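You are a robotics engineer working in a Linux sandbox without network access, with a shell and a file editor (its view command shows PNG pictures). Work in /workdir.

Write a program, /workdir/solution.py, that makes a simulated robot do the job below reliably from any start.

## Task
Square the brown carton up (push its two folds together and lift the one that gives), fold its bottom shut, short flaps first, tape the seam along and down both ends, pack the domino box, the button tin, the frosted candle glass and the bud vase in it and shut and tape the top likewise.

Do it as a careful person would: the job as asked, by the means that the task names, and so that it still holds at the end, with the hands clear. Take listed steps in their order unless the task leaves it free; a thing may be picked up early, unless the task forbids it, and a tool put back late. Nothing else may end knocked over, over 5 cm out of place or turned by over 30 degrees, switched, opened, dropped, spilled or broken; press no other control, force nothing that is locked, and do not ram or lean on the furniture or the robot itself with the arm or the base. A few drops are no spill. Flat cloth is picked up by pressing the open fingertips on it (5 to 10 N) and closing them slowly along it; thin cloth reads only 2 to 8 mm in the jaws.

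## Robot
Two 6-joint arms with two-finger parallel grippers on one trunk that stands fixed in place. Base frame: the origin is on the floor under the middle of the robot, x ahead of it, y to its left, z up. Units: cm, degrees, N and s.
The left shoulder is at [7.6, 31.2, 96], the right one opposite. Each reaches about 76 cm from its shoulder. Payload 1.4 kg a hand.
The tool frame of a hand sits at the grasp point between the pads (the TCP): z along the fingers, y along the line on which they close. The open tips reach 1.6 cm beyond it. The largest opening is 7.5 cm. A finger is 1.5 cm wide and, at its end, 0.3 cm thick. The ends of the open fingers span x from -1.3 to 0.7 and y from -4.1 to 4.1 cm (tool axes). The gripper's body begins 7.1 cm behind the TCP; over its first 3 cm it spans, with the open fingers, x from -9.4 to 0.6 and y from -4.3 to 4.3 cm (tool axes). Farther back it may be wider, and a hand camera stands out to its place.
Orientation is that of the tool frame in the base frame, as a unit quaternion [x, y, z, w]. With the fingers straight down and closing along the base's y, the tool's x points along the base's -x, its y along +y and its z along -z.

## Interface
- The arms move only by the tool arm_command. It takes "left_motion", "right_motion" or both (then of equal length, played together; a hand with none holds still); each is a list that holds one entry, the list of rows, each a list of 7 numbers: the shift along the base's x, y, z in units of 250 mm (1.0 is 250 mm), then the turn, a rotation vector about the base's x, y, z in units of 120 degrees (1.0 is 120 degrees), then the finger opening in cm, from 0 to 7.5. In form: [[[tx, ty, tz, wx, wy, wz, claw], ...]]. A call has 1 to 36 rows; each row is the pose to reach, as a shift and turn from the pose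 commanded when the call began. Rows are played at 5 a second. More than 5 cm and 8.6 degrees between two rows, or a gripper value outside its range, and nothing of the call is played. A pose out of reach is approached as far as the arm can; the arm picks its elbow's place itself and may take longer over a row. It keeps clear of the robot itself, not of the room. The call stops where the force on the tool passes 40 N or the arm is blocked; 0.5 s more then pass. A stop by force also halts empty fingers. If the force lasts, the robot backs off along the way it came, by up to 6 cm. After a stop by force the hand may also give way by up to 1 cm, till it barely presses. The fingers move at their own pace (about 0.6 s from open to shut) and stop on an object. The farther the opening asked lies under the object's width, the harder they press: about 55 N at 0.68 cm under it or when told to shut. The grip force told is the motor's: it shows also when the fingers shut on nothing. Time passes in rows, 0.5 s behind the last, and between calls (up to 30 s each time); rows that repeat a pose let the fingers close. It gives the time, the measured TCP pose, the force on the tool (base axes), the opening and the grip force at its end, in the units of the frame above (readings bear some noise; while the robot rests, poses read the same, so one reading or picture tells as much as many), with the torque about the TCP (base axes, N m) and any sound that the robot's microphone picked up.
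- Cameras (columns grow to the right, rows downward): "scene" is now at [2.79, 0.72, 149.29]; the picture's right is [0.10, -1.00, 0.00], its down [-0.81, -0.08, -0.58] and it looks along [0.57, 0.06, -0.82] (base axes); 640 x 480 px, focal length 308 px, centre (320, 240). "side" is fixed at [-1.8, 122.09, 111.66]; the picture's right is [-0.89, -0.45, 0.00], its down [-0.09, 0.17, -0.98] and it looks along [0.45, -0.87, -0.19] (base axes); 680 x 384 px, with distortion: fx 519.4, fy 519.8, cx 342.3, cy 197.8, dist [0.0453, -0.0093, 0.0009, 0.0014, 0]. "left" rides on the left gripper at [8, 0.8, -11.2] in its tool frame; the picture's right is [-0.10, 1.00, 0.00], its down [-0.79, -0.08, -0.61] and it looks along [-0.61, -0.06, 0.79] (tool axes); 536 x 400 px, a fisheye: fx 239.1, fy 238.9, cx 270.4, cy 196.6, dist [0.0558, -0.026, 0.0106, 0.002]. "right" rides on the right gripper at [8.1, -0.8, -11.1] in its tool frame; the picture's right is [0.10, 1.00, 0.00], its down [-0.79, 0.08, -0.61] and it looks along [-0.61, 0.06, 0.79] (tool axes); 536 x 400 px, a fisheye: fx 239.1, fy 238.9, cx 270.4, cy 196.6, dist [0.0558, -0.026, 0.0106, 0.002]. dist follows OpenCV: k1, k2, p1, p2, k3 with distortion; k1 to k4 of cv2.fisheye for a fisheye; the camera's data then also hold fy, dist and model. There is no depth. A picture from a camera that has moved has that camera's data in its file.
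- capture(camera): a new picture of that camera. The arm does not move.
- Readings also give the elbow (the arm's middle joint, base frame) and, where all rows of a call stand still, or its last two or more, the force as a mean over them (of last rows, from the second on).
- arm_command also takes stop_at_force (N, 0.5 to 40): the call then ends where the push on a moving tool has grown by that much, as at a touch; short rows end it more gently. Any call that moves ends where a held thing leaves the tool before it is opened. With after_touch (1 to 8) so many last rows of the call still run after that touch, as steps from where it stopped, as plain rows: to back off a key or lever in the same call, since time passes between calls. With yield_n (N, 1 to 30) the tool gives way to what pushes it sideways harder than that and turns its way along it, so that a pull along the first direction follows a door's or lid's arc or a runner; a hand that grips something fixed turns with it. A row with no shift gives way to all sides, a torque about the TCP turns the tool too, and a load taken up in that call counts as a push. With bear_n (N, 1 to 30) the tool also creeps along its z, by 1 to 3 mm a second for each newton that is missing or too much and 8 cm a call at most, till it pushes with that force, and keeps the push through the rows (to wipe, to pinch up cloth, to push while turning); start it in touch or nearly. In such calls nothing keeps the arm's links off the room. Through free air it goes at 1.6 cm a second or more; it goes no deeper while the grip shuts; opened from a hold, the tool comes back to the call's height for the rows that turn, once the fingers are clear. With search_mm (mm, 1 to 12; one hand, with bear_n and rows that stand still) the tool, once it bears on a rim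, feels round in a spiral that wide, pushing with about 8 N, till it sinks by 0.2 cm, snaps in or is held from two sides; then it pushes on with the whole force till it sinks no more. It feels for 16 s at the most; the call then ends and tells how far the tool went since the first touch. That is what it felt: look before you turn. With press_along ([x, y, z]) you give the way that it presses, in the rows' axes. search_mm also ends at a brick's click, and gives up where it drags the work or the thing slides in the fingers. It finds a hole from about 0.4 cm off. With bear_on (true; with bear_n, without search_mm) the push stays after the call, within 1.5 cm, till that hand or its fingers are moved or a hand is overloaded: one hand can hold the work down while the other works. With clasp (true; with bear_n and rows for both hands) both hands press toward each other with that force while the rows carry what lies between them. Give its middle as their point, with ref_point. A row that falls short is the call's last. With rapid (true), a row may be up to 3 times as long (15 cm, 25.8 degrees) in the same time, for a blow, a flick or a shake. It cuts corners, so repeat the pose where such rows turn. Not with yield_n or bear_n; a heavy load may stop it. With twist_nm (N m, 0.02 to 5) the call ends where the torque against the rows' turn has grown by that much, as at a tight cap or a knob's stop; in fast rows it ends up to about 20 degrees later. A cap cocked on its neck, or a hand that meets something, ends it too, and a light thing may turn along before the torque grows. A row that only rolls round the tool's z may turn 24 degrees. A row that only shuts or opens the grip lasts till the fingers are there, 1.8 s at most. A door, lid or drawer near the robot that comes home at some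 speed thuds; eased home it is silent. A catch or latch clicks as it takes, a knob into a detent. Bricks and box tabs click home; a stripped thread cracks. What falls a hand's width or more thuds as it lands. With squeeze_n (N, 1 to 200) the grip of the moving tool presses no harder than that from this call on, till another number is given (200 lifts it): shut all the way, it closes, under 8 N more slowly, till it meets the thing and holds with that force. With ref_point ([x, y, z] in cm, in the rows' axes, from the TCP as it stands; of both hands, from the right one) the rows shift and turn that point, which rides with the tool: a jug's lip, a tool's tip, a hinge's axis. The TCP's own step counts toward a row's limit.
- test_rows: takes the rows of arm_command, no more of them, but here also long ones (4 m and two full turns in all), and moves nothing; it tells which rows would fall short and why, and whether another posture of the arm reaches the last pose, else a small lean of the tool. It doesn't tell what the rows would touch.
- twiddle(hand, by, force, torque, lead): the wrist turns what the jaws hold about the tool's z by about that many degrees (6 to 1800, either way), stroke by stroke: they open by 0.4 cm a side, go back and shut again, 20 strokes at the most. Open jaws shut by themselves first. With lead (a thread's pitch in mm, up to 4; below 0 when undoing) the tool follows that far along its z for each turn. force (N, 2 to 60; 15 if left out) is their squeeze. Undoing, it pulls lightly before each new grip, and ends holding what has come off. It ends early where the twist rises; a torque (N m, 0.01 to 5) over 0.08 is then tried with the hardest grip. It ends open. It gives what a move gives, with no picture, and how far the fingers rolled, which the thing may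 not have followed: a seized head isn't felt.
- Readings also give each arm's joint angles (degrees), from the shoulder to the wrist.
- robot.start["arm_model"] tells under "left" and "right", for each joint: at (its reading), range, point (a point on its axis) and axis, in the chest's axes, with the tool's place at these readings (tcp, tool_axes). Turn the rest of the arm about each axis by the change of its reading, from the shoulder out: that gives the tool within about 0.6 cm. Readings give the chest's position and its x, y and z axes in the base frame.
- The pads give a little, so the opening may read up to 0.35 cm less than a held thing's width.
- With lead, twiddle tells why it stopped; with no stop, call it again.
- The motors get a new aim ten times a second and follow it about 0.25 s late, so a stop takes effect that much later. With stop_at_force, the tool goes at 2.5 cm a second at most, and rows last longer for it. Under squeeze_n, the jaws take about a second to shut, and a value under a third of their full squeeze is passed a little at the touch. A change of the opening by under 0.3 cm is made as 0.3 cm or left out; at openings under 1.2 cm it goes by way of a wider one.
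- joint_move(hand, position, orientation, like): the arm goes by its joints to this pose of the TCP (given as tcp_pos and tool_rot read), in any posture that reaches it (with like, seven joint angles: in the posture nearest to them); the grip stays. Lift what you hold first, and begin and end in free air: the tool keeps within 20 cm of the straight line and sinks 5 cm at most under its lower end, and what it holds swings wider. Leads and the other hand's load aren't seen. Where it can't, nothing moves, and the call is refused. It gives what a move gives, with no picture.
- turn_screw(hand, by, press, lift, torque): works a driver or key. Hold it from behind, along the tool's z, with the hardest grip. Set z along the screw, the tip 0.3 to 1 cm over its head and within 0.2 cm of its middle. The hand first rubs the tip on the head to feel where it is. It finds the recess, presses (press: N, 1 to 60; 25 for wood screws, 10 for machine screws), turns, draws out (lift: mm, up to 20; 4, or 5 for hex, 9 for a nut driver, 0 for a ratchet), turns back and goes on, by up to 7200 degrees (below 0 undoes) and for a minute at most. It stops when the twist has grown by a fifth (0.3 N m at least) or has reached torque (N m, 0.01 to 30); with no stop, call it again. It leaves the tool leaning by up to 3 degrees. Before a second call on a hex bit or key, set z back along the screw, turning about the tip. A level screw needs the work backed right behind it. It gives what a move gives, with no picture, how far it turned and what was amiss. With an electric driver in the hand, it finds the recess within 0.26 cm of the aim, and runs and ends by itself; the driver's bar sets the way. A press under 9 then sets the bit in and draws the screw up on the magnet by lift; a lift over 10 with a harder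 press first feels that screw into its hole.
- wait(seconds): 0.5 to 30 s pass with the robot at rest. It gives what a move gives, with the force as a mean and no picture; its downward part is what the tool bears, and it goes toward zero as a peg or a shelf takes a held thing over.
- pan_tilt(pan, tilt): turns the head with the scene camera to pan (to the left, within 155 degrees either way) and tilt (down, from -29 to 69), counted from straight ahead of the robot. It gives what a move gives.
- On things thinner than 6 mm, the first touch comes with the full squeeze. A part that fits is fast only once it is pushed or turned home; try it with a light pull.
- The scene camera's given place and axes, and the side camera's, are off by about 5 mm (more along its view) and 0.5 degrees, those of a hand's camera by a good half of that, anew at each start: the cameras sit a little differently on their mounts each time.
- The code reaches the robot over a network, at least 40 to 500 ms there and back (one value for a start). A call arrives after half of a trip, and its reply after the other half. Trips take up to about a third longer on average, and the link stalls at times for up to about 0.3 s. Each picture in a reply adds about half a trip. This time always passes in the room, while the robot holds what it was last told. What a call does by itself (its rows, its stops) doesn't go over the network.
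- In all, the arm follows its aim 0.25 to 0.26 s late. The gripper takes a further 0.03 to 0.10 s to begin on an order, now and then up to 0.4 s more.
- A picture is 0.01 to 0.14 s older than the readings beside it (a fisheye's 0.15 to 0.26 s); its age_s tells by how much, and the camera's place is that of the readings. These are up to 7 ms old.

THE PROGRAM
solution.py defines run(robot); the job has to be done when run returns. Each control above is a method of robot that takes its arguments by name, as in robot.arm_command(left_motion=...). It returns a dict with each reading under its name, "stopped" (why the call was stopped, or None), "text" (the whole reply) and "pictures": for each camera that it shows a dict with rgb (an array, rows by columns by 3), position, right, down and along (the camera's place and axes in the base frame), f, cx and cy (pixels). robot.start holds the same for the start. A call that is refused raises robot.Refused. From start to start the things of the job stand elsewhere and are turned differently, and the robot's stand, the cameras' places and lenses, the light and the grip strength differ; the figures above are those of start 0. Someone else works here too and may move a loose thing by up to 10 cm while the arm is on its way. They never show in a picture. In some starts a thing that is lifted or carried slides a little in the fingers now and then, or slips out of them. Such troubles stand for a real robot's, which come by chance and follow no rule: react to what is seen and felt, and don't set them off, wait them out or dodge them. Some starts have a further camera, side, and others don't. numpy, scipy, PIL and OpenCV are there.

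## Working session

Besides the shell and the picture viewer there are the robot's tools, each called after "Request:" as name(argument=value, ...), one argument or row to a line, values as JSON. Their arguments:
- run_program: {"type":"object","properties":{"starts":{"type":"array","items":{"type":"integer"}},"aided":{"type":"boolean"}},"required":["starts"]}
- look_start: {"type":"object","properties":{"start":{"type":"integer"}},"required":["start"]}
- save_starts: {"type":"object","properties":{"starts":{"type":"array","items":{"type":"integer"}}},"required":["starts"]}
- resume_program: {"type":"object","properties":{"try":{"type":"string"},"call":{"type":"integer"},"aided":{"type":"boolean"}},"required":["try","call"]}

Start 0 reads:
time: 0.0
left_tcp_pos: [24.93, 47.85, 97.1]
left_tool_rot: [-0.006, 1.0, 0.003, -0.003]
left_force: [-0.2, -0.1, 0.1]
left_moment: [0.0, -0.03, 0.04]
left_gripper_width: 7.5
left_gripper_force: 0.0
left_joint angles: [-37.2, 4.9, 0.0, 101.6, 73.6, 90.5, -36.5]
left_elbow: [9.4, 32.58, 122.3]
right_tcp_pos: [30.9, -12.07, 97.47]
right_tool_rot: [-0.007, 1.0, 0.005, -0.001]
right_force: [-0.6, 0.4, -0.5]
right_moment: [0.0, 0.01, 0.03]
right_gripper_width: 7.5
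right_gripper_force: 0.0
right_joint angles: [31.3, 15.6, 0.0, 88.1, 76.2, 89.4, 30.5]
right_elbow: [13.8, -25.3, 121.39]
chest position: [0.01, -0.01, 96.01]
chest axes: [[1.0, 0.0, 0.0], [0.0, 1.0, 0.0], [0.0, 0.0, 1.0]]
head pan, tilt: [5.6, 54.9]
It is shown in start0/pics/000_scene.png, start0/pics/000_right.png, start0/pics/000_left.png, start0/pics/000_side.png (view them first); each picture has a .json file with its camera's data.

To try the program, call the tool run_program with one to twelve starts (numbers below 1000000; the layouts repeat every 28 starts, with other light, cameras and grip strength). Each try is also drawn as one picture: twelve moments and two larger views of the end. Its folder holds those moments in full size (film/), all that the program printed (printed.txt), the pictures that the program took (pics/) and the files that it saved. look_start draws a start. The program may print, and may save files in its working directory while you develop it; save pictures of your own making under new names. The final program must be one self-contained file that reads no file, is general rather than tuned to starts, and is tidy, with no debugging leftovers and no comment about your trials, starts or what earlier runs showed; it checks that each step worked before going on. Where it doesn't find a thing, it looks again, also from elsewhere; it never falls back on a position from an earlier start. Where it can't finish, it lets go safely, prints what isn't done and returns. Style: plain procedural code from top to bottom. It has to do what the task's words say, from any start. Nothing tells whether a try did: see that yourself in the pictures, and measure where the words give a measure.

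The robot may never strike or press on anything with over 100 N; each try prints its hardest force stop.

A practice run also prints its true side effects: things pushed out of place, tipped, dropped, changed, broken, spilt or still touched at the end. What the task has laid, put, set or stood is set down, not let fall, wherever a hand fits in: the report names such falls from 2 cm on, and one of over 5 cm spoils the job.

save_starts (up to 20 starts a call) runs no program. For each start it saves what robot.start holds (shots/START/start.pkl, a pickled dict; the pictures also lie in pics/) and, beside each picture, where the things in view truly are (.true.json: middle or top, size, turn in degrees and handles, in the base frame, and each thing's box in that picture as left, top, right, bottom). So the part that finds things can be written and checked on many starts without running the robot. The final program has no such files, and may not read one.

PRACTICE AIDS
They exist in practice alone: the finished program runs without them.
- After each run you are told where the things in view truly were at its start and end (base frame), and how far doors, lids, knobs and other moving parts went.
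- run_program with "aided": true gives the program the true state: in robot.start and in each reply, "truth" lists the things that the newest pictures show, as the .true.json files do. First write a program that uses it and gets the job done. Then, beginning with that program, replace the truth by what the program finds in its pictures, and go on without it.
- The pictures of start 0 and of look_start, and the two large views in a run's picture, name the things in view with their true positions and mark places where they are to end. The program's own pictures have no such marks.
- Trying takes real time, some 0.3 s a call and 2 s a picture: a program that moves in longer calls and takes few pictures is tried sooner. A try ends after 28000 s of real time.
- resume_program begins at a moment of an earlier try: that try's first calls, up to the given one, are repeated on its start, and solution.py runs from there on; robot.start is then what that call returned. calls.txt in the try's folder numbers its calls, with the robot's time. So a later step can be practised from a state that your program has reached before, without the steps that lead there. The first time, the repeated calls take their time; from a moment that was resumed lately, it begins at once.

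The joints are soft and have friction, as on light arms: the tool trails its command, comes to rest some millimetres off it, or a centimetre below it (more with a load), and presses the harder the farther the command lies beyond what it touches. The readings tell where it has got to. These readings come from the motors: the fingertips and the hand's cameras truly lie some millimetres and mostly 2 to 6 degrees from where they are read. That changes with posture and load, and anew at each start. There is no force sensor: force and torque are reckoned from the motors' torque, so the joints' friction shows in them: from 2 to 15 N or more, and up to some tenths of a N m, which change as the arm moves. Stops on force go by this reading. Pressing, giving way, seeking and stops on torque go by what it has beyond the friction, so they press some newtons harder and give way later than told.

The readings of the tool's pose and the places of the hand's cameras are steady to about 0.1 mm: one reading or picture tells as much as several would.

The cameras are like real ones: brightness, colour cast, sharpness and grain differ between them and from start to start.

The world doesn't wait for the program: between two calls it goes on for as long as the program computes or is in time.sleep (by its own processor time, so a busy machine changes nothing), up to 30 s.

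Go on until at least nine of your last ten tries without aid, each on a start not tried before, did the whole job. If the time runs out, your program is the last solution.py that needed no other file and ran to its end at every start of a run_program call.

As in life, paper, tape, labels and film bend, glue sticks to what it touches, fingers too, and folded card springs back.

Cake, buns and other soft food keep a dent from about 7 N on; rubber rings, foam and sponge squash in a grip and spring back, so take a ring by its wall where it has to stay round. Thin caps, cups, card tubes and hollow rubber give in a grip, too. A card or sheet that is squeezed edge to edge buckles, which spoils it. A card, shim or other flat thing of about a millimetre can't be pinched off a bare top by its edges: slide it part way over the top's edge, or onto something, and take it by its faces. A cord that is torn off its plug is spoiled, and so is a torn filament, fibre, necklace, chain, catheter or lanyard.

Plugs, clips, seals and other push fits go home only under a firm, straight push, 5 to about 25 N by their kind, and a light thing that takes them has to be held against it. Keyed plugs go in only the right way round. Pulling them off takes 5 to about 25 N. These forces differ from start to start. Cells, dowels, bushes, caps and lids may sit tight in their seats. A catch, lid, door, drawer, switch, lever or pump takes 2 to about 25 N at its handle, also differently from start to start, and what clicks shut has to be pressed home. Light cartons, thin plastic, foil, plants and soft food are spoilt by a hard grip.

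```bash
cd /workdir; ls -laR . | head -50; for f in start0/pics/*.json; do echo $f; cat $f; echo; done; nproc; free -g; python3 -V; pip list 2>/dev/null
```

```text
.:
total 16
drwxr-xr-x  4 agent agent 4096 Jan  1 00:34 .
drwxr-xr-x 22 root  root  4096 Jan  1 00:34 ..
drwxr-xr-x  2 agent agent 4096 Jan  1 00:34 pics
drwxr-xr-x  3 agent agent 4096 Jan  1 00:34 start0

./pics:
total 8
drwxr-xr-x 2 agent agent 4096 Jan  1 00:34 .
drwxr-xr-x 4 agent agent 4096 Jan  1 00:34 ..

./start0:
total 12
drwxr-xr-x 3 agent agent 4096 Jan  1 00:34 .
drwxr-xr-x 4 agent agent 4096 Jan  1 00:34 ..
drwxr-xr-x 2 agent agent 4096 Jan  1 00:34 pics

./start0/pics:
total 1376
drwxr-xr-x 2 agent agent   4096 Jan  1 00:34 .
drwxr-xr-x 3 agent agent   4096 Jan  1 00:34 ..
-rw-r--r-- 1 agent agent    270 Jan  1  1970 000_left.json
-rw-r--r-- 1 agent agent 318657 Jan  1  1970 000_left.png
-rw-r--r-- 1 agent agent    269 Jan  1  1970 000_right.json
-rw-r--r-- 1 agent agent 318451 Jan  1  1970 000_right.png
-rw-r--r-- 1 agent agent    191 Jan  1  1970 000_scene.json
-rw-r--r-- 1 agent agent 434811 Jan  1  1970 000_scene.png
-rw-r--r-- 1 agent agent    272 Jan  1  1970 000_side.json
-rw-r--r-- 1 agent agent 304468 Jan  1  1970 000_side.png
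start0/pics/000_left.json
{"position": [17.0, 48.44, 108.24], "right": [0.0856, 0.9963, 0.0076], "down": [0.7924, -0.0727, 0.6056], "along": [0.6039, -0.0458, -0.7957], "f": 239.1, "cx": 270.4, "cy": 196.6, "fy": 238.9, "dist": [0.0558, -0.026, 0.0106, 0.002], "model": "fisheye", "age_s": 0.219}
start0/pics/000_right.json
{"position": [22.91, -13.05, 108.6], "right": [-0.1108, 0.9938, 0.0135], "down": [0.7877, 0.0796, 0.6109], "along": [0.606, 0.0783, -0.7916], "f": 239.1, "cx": 270.4, "cy": 196.6, "fy": 238.9, "dist": [0.0558, -0.026, 0.0106, 0.002], "model": "fisheye", "age_s": 0.253}
start0/pics/000_scene.json
{"position": [2.79, 0.72, 149.29], "right": [0.0977, -0.9952, 0.0], "down": [-0.8141, -0.08, -0.5752], "along": [0.5724, 0.0562, -0.818], "f": 308.0, "cx": 320.0, "cy": 240.0, "age_s": 0.079}
start0/pics/000_side.json
{"position": [-1.8, 122.09, 111.66], "right": [-0.891, -0.4541, 0.0], "down": [-0.0858, 0.1684, -0.982], "along": [0.4459, -0.8749, -0.189], "f": 519.4, "cx": 342.3, "cy": 197.8, "fy": 519.8, "dist": [0.0453, -0.0093, 0.0009, 0.0014, 0], "model": "radial", "age_s": 0.077}
2
               total        used        free      shared  buff/cache   available
Mem:               3           0           3           0           0           3
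Swap:              0           0           0
Python 3.13.15
```

View /workdir/start0/pics/000_scene.png

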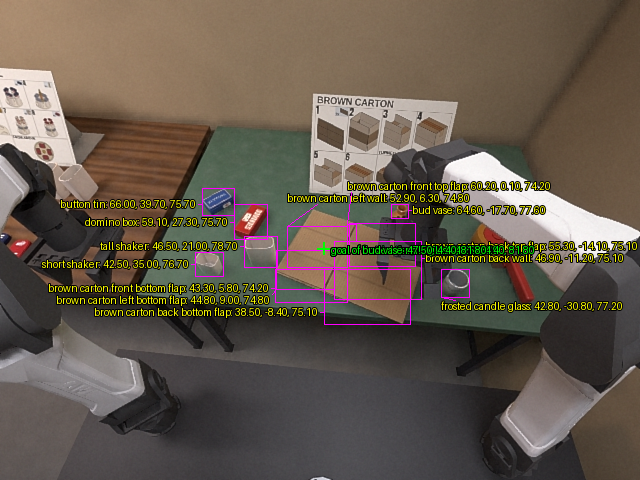

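View /workdir/start0/pics/000_right.png

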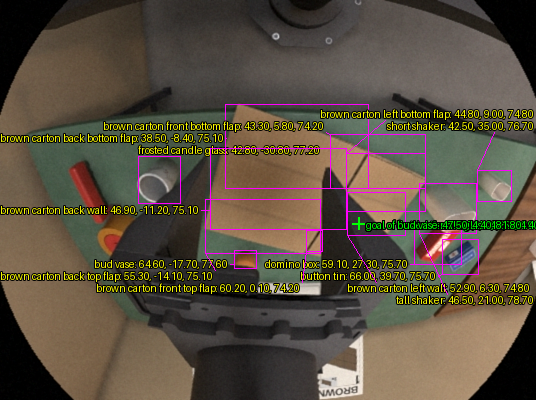

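View /workdir/start0/pics/000_left.png

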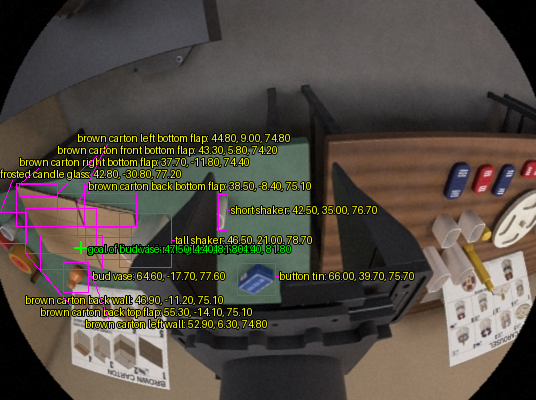

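View /workdir/start0/pics/000_side.png

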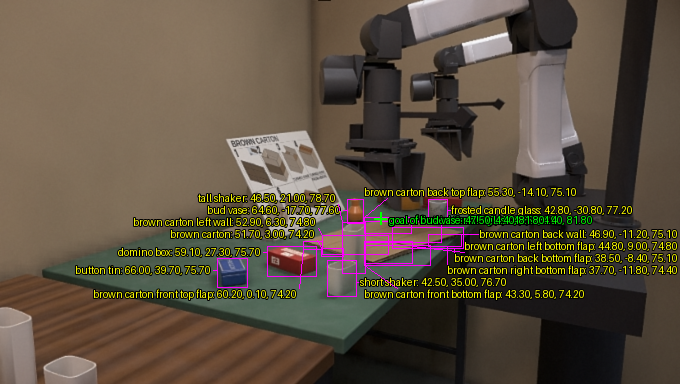

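Request:
save_starts(
  starts=[0,1,2,3,4,5,6,7,8,9,10,11,12,13,14,15,16,17,18,19],
)

```text
shots/0: start.pkl, pics/000_scene.true.json, pics/000_right.true.json, pics/000_left.true.json, pics/000_side.true.json
shots/1: start.pkl, pics/000_scene.true.json, pics/000_right.true.json, pics/000_left.true.json, pics/000_side.true.json
shots/2: start.pkl, pics/000_scene.true.json, pics/000_right.true.json, pics/000_left.true.json, pics/000_side.true.json
shots/3: start.pkl, pics/000_scene.true.json, pics/000_right.true.json, pics/000_left.true.json, pics/000_side.true.json
shots/4: start.pkl, pics/000_scene.true.json, pics/000_right.true.json, pics/000_left.true.json, pics/000_side.true.json
shots/5: start.pkl, pics/000_scene.true.json, pics/000_right.true.json, pics/000_left.true.json, pics/000_side.true.json
shots/6: start.pkl, pics/000_scene.true.json, pics/000_right.true.json, pics/000_left.true.json, pics/000_side.true.json
shots/7: start.pkl, pics/000_scene.true.json, pics/000_right.true.json, pics/000_left.true.json, pics/000_side.true.json
shots/8: start.pkl, pics/000_scene.true.json, pics/000_right.true.json, pics/000_left.true.json, pics/000_side.true.json
shots/9: start.pkl, pics/000_scene.true.json, pics/000_right.true.json, pics/000_left.true.json, pics/000_side.true.json
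shots/10: start.pkl, pics/000_scene.true.json, pics/000_right.true.json, pics/000_left.true.json, pics/000_side.true.json
shots/11: start.pkl, pics/000_scene.true.json, pics/000_right.true.json, pics/000_left.true.json, pics/000_side.true.json
shots/12: start.pkl, pics/000_scene.true.json, pics/000_right.true.json, pics/000_left.true.json, pics/000_side.true.json
shots/13: start.pkl, pics/000_scene.true.json, pics/000_right.true.json, pics/000_left.true.json, pics/000_side.true.json
shots/14: start.pkl, pics/000_scene.true.json, pics/000_right.true.json, pics/000_left.true.json, pics/000_side.true.json
shots/15: start.pkl, pics/000_scene.true.json, pics/000_right.true.json, pics/000_left.true.json, pics/000_side.true.json
shots/16: start.pkl, pics/000_scene.true.json, pics/000_right.true.json, pics/000_left.true.json, pics/000_side.true.json
shots/17: start.pkl, pics/000_scene.true.json, pics/000_right.true.json, pics/000_left.true.json, pics/000_side.true.json
shots/18: start.pkl, pics/000_scene.true.json, pics/000_right.true.json, pics/000_left.true.json, pics/000_side.true.json
shots/19: start.pkl, pics/000_scene.true.json, pics/000_right.true.json, pics/000_left.true.json, pics/000_side.true.json
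```

Request:
save_starts(
  starts=[20,21,22,23,24,25,26,27],
)

```text
shots/20: start.pkl, pics/000_scene.true.json, pics/000_right.true.json, pics/000_left.true.json, pics/000_side.true.json
shots/21: start.pkl, pics/000_scene.true.json, pics/000_right.true.json, pics/000_left.true.json, pics/000_side.true.json
shots/22: start.pkl, pics/000_scene.true.json, pics/000_right.true.json, pics/000_left.true.json, pics/000_side.true.json
shots/23: start.pkl, pics/000_scene.true.json, pics/000_right.true.json, pics/000_left.true.json, pics/000_side.true.json
shots/24: start.pkl, pics/000_scene.true.json, pics/000_right.true.json, pics/000_left.true.json, pics/000_side.true.json
shots/25: start.pkl, pics/000_scene.true.json, pics/000_right.true.json, pics/000_left.true.json, pics/000_side.true.json
shots/26: start.pkl, pics/000_scene.true.json, pics/000_right.true.json, pics/000_left.true.json, pics/000_side.true.json
shots/27: start.pkl, pics/000_scene.true.json, pics/000_right.true.json, pics/000_left.true.json, pics/000_side.true.json
```

```bash
cd /workdir; ls -R shots/0; python3 -c "
import pickle,json
d=pickle.load(open('shots/0/start.pkl','rb'))
for k,v in d.items():
    if k=='pictures':
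        for c,p in v.items(): print(c,{a:(b if a!='rgb' else b.shape) for a,b in p.items()})
    else: print(k,v)
"; cat shots/0/pics/000_scene.true.json; python3 -c "import cv2,scipy,numpy,PIL;print(cv2.__version__,scipy.__version__,numpy.__version__,PIL.__version__)"; python3 -c "import matplotlib"; python3 -c "import mujoco"; python3 -c "import sklearn"; which gcc g++
```

```text
shots/0:
pics
start.pkl

shots/0/pics:
000_left.json
000_left.png
000_left.true.json
000_right.json
000_right.png
000_right.true.json
000_scene.json
000_scene.png
000_scene.true.json
000_side.json
000_side.png
000_side.true.json
stopped None
text time: 0.0
left_tcp_pos: [24.93, 47.85, 97.1]
left_tool_rot: [-0.006, 1.0, 0.003, -0.003]
left_force: [-0.2, -0.1, 0.1]
left_moment: [0.0, -0.03, 0.04]
left_gripper_width: 7.5
left_gripper_force: 0.0
left_joint angles: [-37.2, 4.9, 0.0, 101.6, 73.6, 90.5, -36.5]
left_elbow: [9.4, 32.58, 122.3]
right_tcp_pos: [30.9, -12.07, 97.47]
right_tool_rot: [-0.007, 1.0, 0.005, -0.001]
right_force: [-0.6, 0.4, -0.5]
right_moment: [0.0, 0.01, 0.03]
right_gripper_width: 7.5
right_gripper_force: 0.0
right_joint angles: [31.3, 15.6, 0.0, 88.1, 76.2, 89.4, 30.5]
right_elbow: [13.8, -25.3, 121.39]
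chest position: [0.01, -0.01, 96.01]
chest axes: [[1.0, 0.0, 0.0], [0.0, 1.0, 0.0], [0.0, 0.0, 1.0]]
head pan, tilt: [5.6, 54.9]
time 0.0
left_tcp_pos [24.93, 47.85, 97.1]
left_tool_rot [-0.006, 1.0, 0.003, -0.003]
left_force [-0.2, -0.1, 0.1]
left_moment [0.0, -0.03, 0.04]
left_gripper_width 7.5
left_gripper_force 0.0
left_joint angles [-37.2, 4.9, 0.0, 101.6, 73.6, 90.5, -36.5]
left_elbow [9.4, 32.58, 122.3]
right_tcp_pos [30.9, -12.07, 97.47]
right_tool_rot [-0.007, 1.0, 0.005, -0.001]
right_force [-0.6, 0.4, -0.5]
right_moment [0.0, 0.01, 0.03]
right_gripper_width 7.5
right_gripper_force 0.0
right_joint angles [31.3, 15.6, 0.0, 88.1, 76.2, 89.4, 30.5]
right_elbow [13.8, -25.3, 121.39]
chest position [0.01, -0.01, 96.01]
chest axes [[1.0, 0.0, 0.0], [0.0, 1.0, 0.0], [0.0, 0.0, 1.0]]
head pan, tilt [5.6, 54.9]
scene {'position': array([  2.79,   0.72, 149.29]), 'right': array([ 0.0977, -0.9952,  0.    ]), 'down': array([-0.8141, -0.08  , -0.5752]), 'along': array([ 0.5724,  0.0562, -0.818 ]), 'f': 308.0, 'cx': 320.0, 'cy': 240.0, 'age_s': 0.079, 'rgb': (480, 640, 3)}
right {'position': array([ 22.91, -13.05, 108.6 ]), 'right': array([-0.1108,  0.9938,  0.0135]), 'down': array([0.7877, 0.0796, 0.6109]), 'along': array([ 0.606 ,  0.0783, -0.7916]), 'f': 239.1, 'cx': 270.4, 'cy': 196.6, 'fy': 238.9, 'dist': array([ 0.0558, -0.026 ,  0.0106,  0.002 ]), 'model': 'fisheye', 'age_s': 0.253, 'rgb': (400, 536, 3)}
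left {'position': array([ 17.  ,  48.44, 108.24]), 'right': array([0.0856, 0.9963, 0.0076]), 'down': array([ 0.7924, -0.0727,  0.6056]), 'along': array([ 0.6039, -0.0458, -0.7957]), 'f': 239.1, 'cx': 270.4, 'cy': 196.6, 'fy': 238.9, 'dist': array([ 0.0558, -0.026 ,  0.0106,  0.002 ]), 'model': 'fisheye', 'age_s': 0.219, 'rgb': (400, 536, 3)}
side {'position': array([ -1.8 , 122.09, 111.66]), 'right': array([-0.891 , -0.4541,  0.    ]), 'down': array([-0.0858,  0.1684, -0.982 ]), 'along': array([ 0.4459, -0.8749, -0.189 ]), 'f': 519.4, 'cx': 342.3, 'cy': 197.8, 'fy': 519.8, 'dist': array([ 0.0453, -0.0093,  0.0009,  0.0014,  0.    ]), 'model': 'radial', 'age_s': 0.077, 'rgb': (384, 680, 3)}
arm_model {'left': {'at': [-37.21, 4.89, 0.0, 101.61, 73.61, 90.48, -36.52], 'range': [[-148.0, 173.0], [-88.0, 118.0], [0.0, 0.0], [2.0, 175.0], [-88.0, 88.0], [2.0, 178.0], [-118.0, 118.0]], 'point': [[6.0, 30.0, -4.09], [7.59, 31.21, 0.0], [7.59, 31.21, 0.0], [9.38, 32.57, 26.3], [29.45, 47.8, 25.1], [32.59, 50.18, 17.69], [29.42, 47.82, 14.17]], 'axis': [[0.0, 0.0, -1.0], [-0.6047, 0.7965, 0.0], [0.0, 0.0, 0.0], [-0.6047, 0.7965, 0.0], [-0.6047, 0.7965, 0.0], [0.7965, 0.6047, -0.0019], [0.0066, -0.0056, 1.0]], 'slides': [False, False, False, False, False, False, False], 'tcp': [24.93, 47.84, 1.1], 'tool_axes': [[-0.9999, -0.012, 0.0066], [-0.012, 0.9999, 0.0057], [-0.0066, 0.0056, -1.0]]}, 'right': {'at': [31.29, 15.55, 0.0, 88.08, 76.17, 89.43, 30.52], 'range': [[-148.0, 173.0], [-88.0, 118.0], [0.0, 0.0], [2.0, 175.0], [-88.0, 88.0], [2.0, 178.0], [-118.0, 118.0]], 'point': [[6.0, -30.0, -4.09], [7.71, -28.96, 0.0], [7.71, -28.96, 0.0], [13.76, -25.28, 25.43], [35.31, -12.18, 25.49], [38.71, -10.12, 18.1], [35.33, -12.14, 14.56]], 'axis': [[0.0, 0.0, 1.0], [-0.5193, 0.8546, 0.0],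 [0.0, 0.0, 0.0], [-0.5193, 0.8546, 0.0], [-0.5193, 0.8546, 0.0], [-0.8546, -0.5193, -0.0034], [-0.0022, 0.0102, -0.9999]], 'slides': [False, False, False, False, False, False, False], 'tcp': [30.9, -12.06, 1.47], 'tool_axes': [[-0.9999, -0.0134, 0.0021], [-0.0134, 0.9999, 0.0102], [-0.0022, 0.0102, -0.9999]]}}
{"time_s": 0.0, "things": [{"name": "brown carton", "centre": [51.7, 3.0, 74.2], "size": [22.0, 10.1, 0.4], "yaw": -109.0, "tilt": 0, "foot_top_z": [74.0, 74.3]}, {"name": "domino box", "centre": [59.1, 27.3, 75.7], "size": [11.0, 5.0, 3.4], "yaw": 164.0, "tilt": 0, "foot_top_z": [74.0, 77.4], "box": [234, 204, 267, 239]}, {"name": "brown carton inside", "top": [47.5, 4.4, 81.8], "size": [20.8, 13.8], "yaw": -109.0}, {"name": "button tin", "centre": [66.0, 39.7, 75.7], "size": [8.5, 5.2, 3.4], "yaw": -44.0, "tilt": 0, "foot_top_z": [74.0, 77.4], "box": [202, 188, 234, 215]}, {"name": "frosted candle glass", "centre": [42.8, -30.8, 77.2], "size": [5.4, 5.3, 6.4], "yaw": -21.0, "tilt": 0, "foot_top_z": [74.0, 80.4], "box": [441, 269, 469, 297]}, {"name": "bud vase", "centre": [64.6, -17.7, 77.6], "size": [4.8, 4.7, 7.2], "yaw": -165.0, "tilt": 0, "foot_top_z": [74.0, 81.2], "box": [391, 204, 408, 218]}, {"name": "brown carton back bottom flap", "centre": [38.5, -8.4, 75.1], "handles": [[34.5, -10.8, 75.1]], "moves": "turns", "axis": [-0.32, -0.95, 0.0], "pivot": [42.1, -9.6, 75.1], "now": 0.0, "shut_open": [90.0, 0.0], "box": [324, 269, 410, 324]}, {"name": "brown carton right bottom flap", "centre": [37.7, -11.8, 74.4], "handles": [[35.7, -8.6, 74.4]], "moves": "turns", "axis": [0.32, 0.95, -0.03], "pivot": [41.3, -13.0, 74.4], "now": -0.0, "shut_open": [90.0, 0.0]}, {"name": "brown carton back wall", "centre": [46.9, -11.2, 75.1], "moves": "turns", "axis": [-0.95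, 0.32, 0.0], "pivot": [43.4, -21.6, 74.9], "now": 178.0, "shut_open": [90.0, 0.0], "box": [334, 241, 421, 299]}, {"name": "short shaker", "centre": [42.5, 35.0, 76.7], "size": [6.0, 3.9, 5.5], "yaw": -101.0, "tilt": 0, "foot_top_z": [74.0, 79.5], "box": [195, 252, 223, 276]}, {"name": "brown carton front bottom flap", "centre": [43.3, 5.8, 74.2], "handles": [[41.7, 10.2, 74.2]], "moves": "turns", "axis": [0.32, 0.95, 0.0], "pivot": [46.9, 4.6, 74.2], "now": 0.0, "shut_open": [90.0, 0.0], "box": [275, 269, 347, 302]}, {"name": "brown carton back top flap", "centre": [55.3, -14.1, 75.1], "handles": [[58.1, -15.0, 75.1]], "moves": "turns", "axis": [0.32, 0.95, 0.0], "pivot": [51.7, -12.9, 75.1], "now": 0.0, "shut_open": [90.0, 0.0], "box": [349, 223, 415, 266]}, {"name": "brown carton left bottom flap", "centre": [44.8, 9.0, 74.8], "handles": [[41.2, 7.7, 74.9]], "moves": "turns", "axis": [-0.32, -0.95, 0.03], "pivot": [48.4, 7.8, 74.8], "now": 0.0, "shut_open": [90.0, 0.0], "box": [276, 250, 334, 289]}, {"name": "brown carton left wall", "centre": [52.9, 6.3, 74.8], "moves": "turns", "axis": [-0.95, 0.32, 0.0], "pivot": [50.5, -0.8, 74.9], "now": 2.0, "shut_open": [90.0, 0.0], "box": [287, 226, 347, 267]}, {"name": "tall shaker", "centre": [46.5, 21.0, 78.7], "size": [7.6, 3.9, 9.5], "yaw": -81.0, "tilt": 0, "foot_top_z": [74.0, 83.5], "box": [244, 236, 277, 267]}, {"name": "brown carton front top flap", "centre": [60.2, 0.1, 74.2], "handles": [[63.0, -0.9, 74.2]], "moves": "turns", "axis": [-0.32, -0.95, 0.0], "pivot": [56.5, 1.3, 74.2], "now": 0.0, "shut_open": [90.0, 0.0], "box": [347, 224, 356, 241]}]}4.12.0 1.16.1 2.3.5 12.3.0Traceback (most recent call last):
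  File "<string>", line 1, in <module>
    import matplotlib
ModuleNotFoundError: No module named 'matplotlib'
Traceback (most recent call last):
  File "<string>", line 1, in <module>
    import sklearn
ModuleNotFoundError: No module named 'sklearn'
which: no gcc in (/usr/local/sbin:/usr/local/bin:/usr/sbin:/usr/bin:/sbin:/bin)
which: no g++ in (/usr/local/sbin:/usr/local/bin:/usr/sbin:/usr/bin:/sbin:/bin)
```

View /workdir/shots/0/pics/000_scene.png

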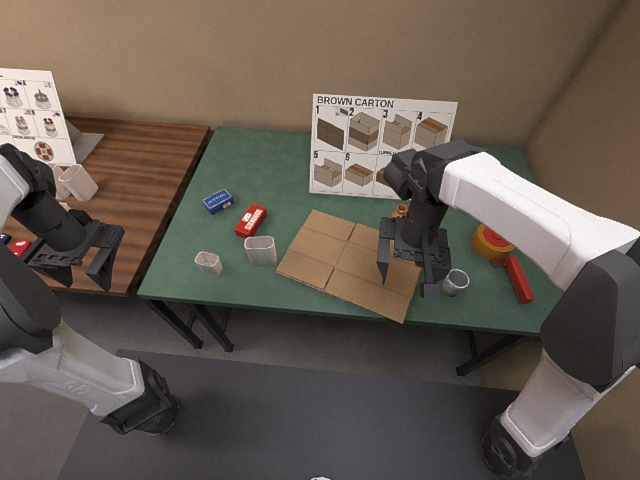

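```bash
cd /workdir; python3 -c "import mujoco; print(mujoco.__version__)"; mkdir -p v; cat > mont.py <<'E'
import sys,cv2,numpy as np
def mont(files,out,cols=3,crop=None,scale=1.0,labels=None):
    ims=[]
    for i,f in enumerate(files):
        im=cv2.imread(f) if isinstance(f,str) else f
        if crop: im=im[crop[1]:crop[3],crop[0]:crop[2]]
        if scale!=1: im=cv2.resize(im,None,fx=scale,fy=scale,interpolation=cv2.INTER_CUBIC if scale>1 else cv2.INTER_AREA)
        im=im.copy()
        lab=labels[i] if labels else (f[-28:] if isinstance(f,str) else str(i))
        cv2.putText(im,lab,(3,14),0,0.45,(0,255,255),1)
        ims.append(im)
    h=max(i.shape[0] for i in ims);w=max(i.shape[1] for i in ims)
    rows=(len(ims)+cols-1)//cols
    M=np.zeros((rows*h,cols*w,3),np.uint8)
    for k,im in enumerate(ims):
        r,c=divmod(k,cols);M[r*h:r*h+im.shape[0],c*w:c*w+im.shape[1]]=im
    cv2.imwrite(out,M)
E
python3 -c "
from mont import *
for k in range(2):
    mont([f'shots/{i}/pics/000_scene.png' for i in range(k*14,k*14+14)],f'v/m{k}.png',cols=4,crop=(80,60,600,380),scale=0.95,labels=[str(i) for i in range(k*14,k*14+14)])
"
python3 - <<'E'
import json
for i in range(28):
    T={}
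    for c in ['scene','left','right','side']:
        for t in json.load(open(f'/workdir/shots/{i}/pics/000_{c}.true.json'))['things']:
            T[t['name']]=t
    print(i,'; '.join(f"{n[:12]} {t.get('centre',t.get('top'))} {t.get('size')} {t.get('yaw')}" for n,t in T.items() if 'flap' not in n and 'wall' not in n))
E
```

```text
3.10.0
0 brown carton [51.7, 3.0, 74.2] [22.0, 10.1, 0.4] -109.0; domino box [59.1, 27.3, 75.7] [11.0, 5.0, 3.4] 164.0; brown carton [47.5, 4.4, 81.8] [20.8, 13.8] -109.0; button tin [66.0, 39.7, 75.7] [8.5, 5.2, 3.4] -44.0; frosted cand [42.8, -30.8, 77.2] [5.4, 5.3, 6.4] -21.0; bud vase [64.6, -17.7, 77.6] [4.8, 4.7, 7.2] -165.0; short shaker [42.5, 35.0, 76.7] [6.0, 3.9, 5.5] -101.0; tall shaker [46.5, 21.0, 78.7] [7.6, 3.9, 9.5] -81.0
1 brown carton [33.3, 4.8, 74.2] [22.0, 10.1, 0.4] -94.0; domino box [46.7, 23.7, 75.7] [11.0, 5.0, 3.4] 36.0; brown carton [28.9, 5.1, 81.8] [20.8, 13.8] -94.0; button tin [60.7, 35.5, 75.7] [8.5, 5.2, 3.4] -139.0; frosted cand [56.8, -15.4, 77.2] [5.4, 5.3, 6.4] 36.0; bud vase [49.5, -27.3, 77.6] [4.8, 4.7, 7.2] 168.0; tall shaker [31.5, 26.0, 78.7] [7.6, 3.9, 9.5] -81.0; short shaker [27.5, 40.0, 76.7] [6.0, 3.9, 5.5] -101.0; red tape gun [39.9, -40.8, 76.9] [30.7, 12.5, 5.8] 6.0
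2 brown carton [45.9, 0.6, 74.2] [22.0, 10.1, 0.4] -94.0; domino box [76.9, 38.0, 75.7] [11.0, 5.0, 3.4] -177.0; brown carton [41.4, 0.9, 81.8] [20.8, 13.8] -94.0; button tin [66.2, 24.9, 75.7] [8.5, 5.2, 3.4] 152.0; frosted cand [71.4, -9.8, 77.2] [5.4, 5.3, 6.4] 155.0; bud vase [73.3, -26.9, 77.6] [4.8, 4.7, 7.2] -66.0; short shaker [42.5, 40.0, 76.7] [6.0, 3.9, 5.5] -101.0; tall shaker [46.5, 26.0, 78.7] [7.6, 3.9, 9.5] -81.0
3 brown carton [34.5, 5.5, 74.2] [22.0, 10.1, 0.4] -90.0; domino box [55.8, 20.7, 75.7] [11.0, 5.0, 3.4] -171.0; brown carton [30.0, 5.5, 81.8] [20.8, 13.8] -90.0; button tin [54.7, 30.5, 75.7] [8.5, 5.2, 3.4] 125.0; frosted cand [54.8, -4.5, 77.2] [5.4, 5.3, 6.4] -79.0; bud vase [51.6, -26.7, 77.6] [4.8, 4.7, 7.2] -38.0; tall shaker [31.5, 26.0, 78.7] [7.6, 3.9, 9.5] -81.0; red tape gun [39.9, -40.8, 76.9] [30.7, 12.5, 5.8] 6.0; short shaker [27.5, 40.0, 76.7] [6.0, 3.9, 5.5] -101.0
4 brown carton [30.2, -5.4, 74.2] [22.0, 10.1, 0.4] -66.0; domino box [64.3, 27.1, 75.7] [11.0, 5.0, 3.4] 155.0; brown carton [26.2, -7.2, 81.8] [20.8, 13.8] -66.0; button tin [54.3, 15.8, 75.7] [8.5, 5.2, 3.4] -42.0; frosted cand [53.7, -10.8, 77.2] [5.4, 5.3, 6.4] -112.0; bud vase [56.2, -21.0, 77.6] [4.8, 4.7, 7.2] 88.0; short shaker [27.5, 40.0, 76.7] [6.0, 3.9, 5.5] -101.0; tall shaker [31.5, 26.0, 78.7] [7.6, 3.9, 9.5] -81.0; red tape gun [39.9, -40.8, 76.9] [30.7, 12.5, 5.8] 6.0
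5 brown carton [40.0, 0.5, 74.2] [22.0, 10.1, 0.4] -64.0; domino box [59.5, 24.2, 75.7] [11.0, 5.0, 3.4] 39.0; brown carton [35.9, -1.4, 81.8] [20.8, 13.8] -64.0; button tin [51.2, 42.5, 75.7] [8.5, 5.2, 3.4] -45.0; frosted cand [64.0, 0.1, 77.2] [5.4, 5.3, 6.4] 93.0; bud vase [61.6, -25.0, 77.6] [4.8, 4.7, 7.2] 88.0; tall shaker [41.5, 26.0, 78.7] [7.6, 3.9, 9.5] -81.0; short shaker [37.5, 40.0, 76.7] [6.0, 3.9, 5.5] -101.0
6 brown carton [46.4, -4.3, 74.2] [22.0, 10.1, 0.4] -82.0; domino box [64.8, 27.9, 75.7] [11.0, 5.0, 3.4] 166.0; brown carton [42.0, -4.9, 81.8] [20.8, 13.8] -82.0; button tin [64.5, 39.4, 75.7] [8.5, 5.2, 3.4] 34.0; frosted cand [64.4, 0.4, 77.2] [5.4, 5.3, 6.4] -70.0; bud vase [70.5, -11.4, 77.6] [4.8, 4.7, 7.2] -121.0; short shaker [42.5, 40.0, 76.7] [6.0, 3.9, 5.5] -101.0; tall shaker [46.5, 26.0, 78.7] [7.6, 3.9, 9.5] -81.0
7 brown carton [48.5, -1.9, 74.2] [22.0, 10.1, 0.4] -95.0; domino box [53.7, 20.5, 75.7] [11.0, 5.0, 3.4] -93.0; brown carton [44.1, -1.5, 81.8] [20.8, 13.8] -95.0; button tin [70.5, 0.8, 75.7] [8.5, 5.2, 3.4] 29.0; frosted cand [43.0, -36.8, 77.2] [5.4, 5.3, 6.4] 110.0; bud vase [72.8, -19.4, 77.6] [4.8, 4.7, 7.2] -68.0; short shaker [42.5, 30.0, 76.7] [6.0, 3.9, 5.5] -101.0; tall shaker [46.5, 16.0, 78.7] [7.6, 3.9, 9.5] -81.0
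8 brown carton [45.1, -1.6, 74.2] [22.0, 10.1, 0.4] -64.0; domino box [53.4, 36.6, 75.7] [11.0, 5.0, 3.4] 164.0; brown carton [41.1, -3.6, 81.8] [20.8, 13.8] -64.0; button tin [70.7, 3.8, 75.7] [8.5, 5.2, 3.4] 74.0; frosted cand [65.8, -30.7, 77.2] [5.4, 5.3, 6.4] 18.0; bud vase [69.1, -7.2, 77.6] [4.8, 4.7, 7.2] 29.0; tall shaker [46.5, 21.0, 78.7] [7.6, 3.9, 9.5] -81.0; short shaker [42.5, 35.0, 76.7] [6.0, 3.9, 5.5] -101.0
9 domino box [63.1, 34.8, 75.7] [11.0, 5.0, 3.4] -136.0; brown carton [39.5, 4.7, 81.8] [20.8, 13.8] -82.0; button tin [67.3, 9.0, 75.7] [8.5, 5.2, 3.4] 12.0; frosted cand [65.8, -6.9, 77.2] [5.4, 5.3, 6.4] 120.0; bud vase [49.0, -24.7, 77.6] [4.8, 4.7, 7.2] -51.0; tall shaker [41.5, 26.0, 78.7] [7.6, 3.9, 9.5] -81.0; short shaker [37.5, 40.0, 76.7] [6.0, 3.9, 5.5] -101.0; red tape gun [49.9, -40.8, 76.9] [30.7, 12.5, 5.8] 6.0
10 brown carton [50.0, -5.0, 74.2] [22.0, 10.1, 0.4] -105.0; domino box [69.4, 21.9, 75.7] [11.0, 5.0, 3.4] 158.0; brown carton [45.7, -3.9, 81.8] [20.8, 13.8] -105.0; button tin [70.5, 1.9, 75.7] [8.5, 5.2, 3.4] -127.0; frosted cand [61.6, -31.9, 77.2] [5.4, 5.3, 6.4] -142.0; bud vase [71.4, -8.1, 77.6] [4.8, 4.7, 7.2] 104.0; short shaker [42.5, 35.0, 76.7] [6.0, 3.9, 5.5] -101.0; tall shaker [46.5, 21.0, 78.7] [7.6, 3.9, 9.5] -81.0
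11 brown carton [44.5, 5.5, 74.2] [22.0, 10.1, 0.4] -90.0; domino box [62.5, 42.6, 75.7] [11.0, 5.0, 3.4] -31.0; brown carton [40.0, 5.5, 81.8] [20.8, 13.8] -90.0; button tin [64.8, 2.6, 75.7] [8.5, 5.2, 3.4] 48.0; frosted cand [64.9, -15.9, 77.2] [5.4, 5.3, 6.4] -169.0; bud vase [55.8, -23.1, 77.6] [4.8, 4.7, 7.2] -168.0; tall shaker [41.5, 26.0, 78.7] [7.6, 3.9, 9.5] -81.0; short shaker [37.5, 40.0, 76.7] [6.0, 3.9, 5.5] -101.0; red tape gun [49.9, -40.8, 76.9] [30.7, 12.5, 5.8] 6.0
12 brown carton [47.5, -5.3, 74.2] [22.0, 10.1, 0.4] -76.0; domino box [63.3, 32.9, 75.7] [11.0, 5.0, 3.4] -40.0; brown carton [43.2, -6.4, 81.8] [20.8, 13.8] -76.0; button tin [60.3, 17.9, 75.7] [8.5, 5.2, 3.4] -137.0; frosted cand [71.1, -24.0, 77.2] [5.4, 5.3, 6.4] -95.0; bud vase [70.8, -14.0, 77.6] [4.8, 4.7, 7.2] -142.0; short shaker [42.5, 35.0, 76.7] [6.0, 3.9, 5.5] -101.0; tall shaker [46.5, 21.0, 78.7] [7.6, 3.9, 9.5] -81.0
13 brown carton [49.2, -6.9, 74.2] [22.0, 10.1, 0.4] -101.0; domino box [63.2, 26.3, 75.7] [11.0, 5.0, 3.4] -28.0; brown carton [44.8, -6.1, 81.8] [20.8, 13.8] -101.0; button tin [68.8, 7.1, 75.7] [8.5, 5.2, 3.4] -26.0; frosted cand [69.7, -9.1, 77.2] [5.4, 5.3, 6.4] -125.0; bud vase [68.3, -19.2, 77.6] [4.8, 4.7, 7.2] 23.0; tall shaker [46.5, 21.0, 78.7] [7.6, 3.9, 9.5] -81.0; short shaker [42.5, 35.0, 76.7] [6.0, 3.9, 5.5] -101.0
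14 brown carton [45.3, -4.1, 74.2] [22.0, 10.1, 0.4] 10.0; domino box [54.1, 39.3, 75.7] [11.0, 5.0, 3.4] 99.0; brown carton [46.1, -8.4, 81.8] [20.8, 13.8] 10.0; button tin [53.9, 19.6, 75.7] [8.5, 5.2, 3.4] -8.0; frosted cand [59.5, -23.2, 77.2] [5.4, 5.3, 6.4] 123.0; bud vase [44.8, -22.7, 77.6] [4.8, 4.7, 7.2] 128.0; short shaker [37.5, 40.0, 76.7] [6.0, 3.9, 5.5] -101.0; tall shaker [41.5, 26.0, 78.7] [7.6, 3.9, 9.5] -81.0; red tape gun [49.9, -40.8, 76.9] [30.7, 12.5, 5.8] 6.0
15 brown carton [39.5, 5.5, 74.2] [22.0, 10.1, 0.4] -90.0; domino box [47.0, 43.0, 75.7] [11.0, 5.0, 3.4] 43.0; brown carton [35.0, 5.5, 81.8] [20.8, 13.8] -90.0; button tin [58.7, 15.3, 75.7] [8.5, 5.2, 3.4] 113.0; frosted cand [57.9, -3.8, 77.2] [5.4, 5.3, 6.4] -149.0; bud vase [46.5, -23.7, 77.6] [4.8, 4.7, 7.2] -178.0; tall shaker [36.5, 26.0, 78.7] [7.6, 3.9, 9.5] -81.0; short shaker [32.5, 40.0, 76.7] [6.0, 3.9, 5.5] -101.0
16 domino box [47.6, 49.4, 75.7] [11.0, 5.0, 3.4] 21.0; brown carton [35.0, 5.5, 81.8] [20.8, 13.8] -90.0; button tin [60.1, -0.5, 75.7] [8.5, 5.2, 3.4] -79.0; frosted cand [48.5, -28.7, 77.2] [5.4, 5.3, 6.4] 81.0; bud vase [58.4, -19.9, 77.6] [4.8, 4.7, 7.2] 131.0; tall shaker [36.5, 26.0, 78.7] [7.6, 3.9, 9.5] -81.0; red tape gun [44.9, -40.8, 76.9] [30.7, 12.5, 5.8] 6.0; short shaker [32.5, 40.0, 76.7] [6.0, 3.9, 5.5] -101.0
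17 brown carton [34.5, 5.5, 74.2] [22.0, 10.1, 0.4] -90.0; domino box [41.5, 46.7, 75.7] [11.0, 5.0, 3.4] 94.0; brown carton [30.0, 5.5, 81.8] [20.8, 13.8] -90.0; button tin [52.8, 45.1, 75.7] [8.5, 5.2, 3.4] -53.0; frosted cand [57.6, -26.7, 77.2] [5.4, 5.3, 6.4] -100.0; bud vase [50.8, -2.7, 77.6] [4.8, 4.7, 7.2] 90.0; tall shaker [31.5, 26.0, 78.7] [7.6, 3.9, 9.5] -81.0; short shaker [27.5, 40.0, 76.7] [6.0, 3.9, 5.5] -101.0
18 brown carton [44.5, 5.5, 74.2] [22.0, 10.1, 0.4] -90.0; domino box [64.1, 21.8, 75.7] [11.0, 5.0, 3.4] 92.0; brown carton [40.0, 5.5, 81.8] [20.8, 13.8] -90.0; button tin [56.9, 26.6, 75.7] [8.5, 5.2, 3.4] 89.0; frosted cand [38.8, -24.4, 77.2] [5.4, 5.3, 6.4] -18.0; bud vase [61.8, -2.9, 77.6] [4.8, 4.7, 7.2] -26.0; short shaker [37.5, 40.0, 76.7] [6.0, 3.9, 5.5] -101.0; tall shaker [41.5, 26.0, 78.7] [7.6, 3.9, 9.5] -81.0
19 brown carton [49.5, -4.5, 74.2] [22.0, 10.1, 0.4] -90.0; domino box [53.4, 31.6, 75.7] [11.0, 5.0, 3.4] -55.0; brown carton [45.0, -4.5, 81.8] [20.8, 13.8] -90.0; button tin [66.3, 23.3, 75.7] [8.5, 5.2, 3.4] 60.0; frosted cand [68.0, -36.0, 77.2] [5.4, 5.3, 6.4] 98.0; bud vase [66.4, -12.7, 77.6] [4.8, 4.7, 7.2] -132.0; tall shaker [46.5, 16.0, 78.7] [7.6, 3.9, 9.5] -81.0; short shaker [42.5, 30.0, 76.7] [6.0, 3.9, 5.5] -101.0
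20 brown carton [48.6, -13.8, 74.2] [22.0, 10.1, 0.4] -81.0; domino box [56.6, 27.9, 75.7] [11.0, 5.0, 3.4] -8.0; brown carton [44.2, -14.5, 81.8] [20.8, 13.8] -81.0; button tin [58.5, 14.8, 75.7] [8.5, 5.2, 3.4] -2.0; frosted cand [64.7, 5.1, 77.2] [5.4, 5.3, 6.4] -133.0; bud vase [69.9, -25.3, 77.6] [4.8, 4.7, 7.2] -152.0; short shaker [42.5, 30.0, 76.7] [6.0, 3.9, 5.5] -101.0; tall shaker [46.5, 16.0, 78.7] [7.6, 3.9, 9.5] -81.0
21 brown carton [34.5, 5.5, 74.2] [22.0, 10.1, 0.4] -84.0; domino box [38.8, 24.7, 75.7] [11.0, 5.0, 3.4] 98.0; brown carton [30.1, 5.0, 81.8] [20.8, 13.8] -84.0; button tin [56.6, -3.7, 75.7] [8.5, 5.2, 3.4] 161.0; frosted cand [59.2, -23.2, 77.2] [5.4, 5.3, 6.4] 133.0; bud vase [29.1, -25.7, 77.6] [4.8, 4.7, 7.2] -125.0; tall shaker [31.5, 26.0, 78.7] [7.6, 3.9, 9.5] -81.0; short shaker [27.5, 40.0, 76.7] [6.0, 3.9, 5.5] -101.0
22 domino box [54.4, 31.1, 75.7] [11.0, 5.0, 3.4] -58.0; brown carton [33.4, -1.6, 81.8] [20.8, 13.8] -114.0; button tin [54.2, 14.6, 75.7] [8.5, 5.2, 3.4] -144.0; frosted cand [55.0, -20.2, 77.2] [5.4, 5.3, 6.4] -23.0; bud vase [46.9, -23.5, 77.6] [4.8, 4.7, 7.2] 163.0; tall shaker [31.5, 26.0, 78.7] [7.6, 3.9, 9.5] -81.0; red tape gun [39.9, -40.8, 76.9] [30.7, 12.5, 5.8] 6.0; short shaker [27.5, 40.0, 76.7] [6.0, 3.9, 5.5] -101.0
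23 brown carton [38.4, -2.7, 74.2] [22.0, 10.1, 0.4] -112.0; domino box [54.3, 48.5, 75.7] [11.0, 5.0, 3.4] -58.0; brown carton [34.3, -1.0, 81.8] [20.8, 13.8] -112.0; button tin [59.3, 9.0, 75.7] [8.5, 5.2, 3.4] -89.0; frosted cand [61.7, -22.0, 77.2] [5.4, 5.3, 6.4] 114.0; bud vase [52.8, -26.7, 77.6] [4.8, 4.7, 7.2] 152.0; tall shaker [31.5, 26.0, 78.7] [7.6, 3.9, 9.5] -81.0; short shaker [27.5, 40.0, 76.7] [6.0, 3.9, 5.5] -101.0
24 brown carton [40.6, -2.0, 74.2] [22.0, 10.1, 0.4] -92.0; domino box [59.4, 44.1, 75.7] [11.0, 5.0, 3.4] 19.0; brown carton [36.1, -1.8, 81.8] [20.8, 13.8] -92.0; button tin [53.4, 25.0, 75.7] [8.5, 5.2, 3.4] -127.0; frosted cand [56.3, -10.8, 77.2] [5.4, 5.3, 6.4] 169.0; bud vase [64.1, -27.6, 77.6] [4.8, 4.7, 7.2] 114.0; short shaker [27.5, 40.0, 76.7] [6.0, 3.9, 5.5] -101.0; red tape gun [39.9, -40.8, 76.9] [30.7, 12.5, 5.8] 6.0; tall shaker [31.5, 26.0, 78.7] [7.6, 3.9, 9.5] -81.0
25 brown carton [50.1, -3.2, 74.2] [22.0, 10.1, 0.4] -80.0; domino box [65.6, 23.6, 75.7] [11.0, 5.0, 3.4] 105.0; brown carton [45.7, -4.0, 81.8] [20.8, 13.8] -80.0; button tin [52.6, 40.2, 75.7] [8.5, 5.2, 3.4] 147.0; frosted cand [63.8, -30.5, 77.2] [5.4, 5.3, 6.4] -110.0; bud vase [41.0, -33.1, 77.6] [4.8, 4.7, 7.2] 114.0; short shaker [42.5, 35.0, 76.7] [6.0, 3.9, 5.5] -101.0; tall shaker [46.5, 21.0, 78.7] [7.6, 3.9, 9.5] -81.0
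26 domino box [60.6, 24.4, 75.7] [11.0, 5.0, 3.4] 113.0; brown carton [35.5, 2.1, 81.8] [20.8, 13.8] -73.0; button tin [66.3, 4.5, 75.7] [8.5, 5.2, 3.4] 160.0; frosted cand [43.1, -25.7, 77.2] [5.4, 5.3, 6.4] 138.0; bud vase [65.0, -12.4, 77.6] [4.8, 4.7, 7.2] -91.0; tall shaker [41.5, 26.0, 78.7] [7.6, 3.9, 9.5] -81.0; short shaker [37.5, 40.0, 76.7] [6.0, 3.9, 5.5] -101.0
27 brown carton [44.4, 3.3, 74.2] [22.0, 10.1, 0.4] -58.0; domino box [73.3, 36.3, 75.7] [11.0, 5.0, 3.4] 21.0; brown carton [40.6, 1.0, 81.8] [20.8, 13.8] -58.0; button tin [66.5, 18.6, 75.7] [8.5, 5.2, 3.4] 119.0; frosted cand [69.2, -3.7, 77.2] [5.4, 5.3, 6.4] 108.0; bud vase [57.2, -27.2, 77.6] [4.8, 4.7, 7.2] -42.0; tall shaker [41.5, 26.0, 78.7] [7.6, 3.9, 9.5] -81.0; short shaker [37.5, 40.0, 76.7] [6.0, 3.9, 5.5] -101.0; red tape gun [49.9, -40.8, 76.9] [30.7, 12.5, 5.8] 6.0
```

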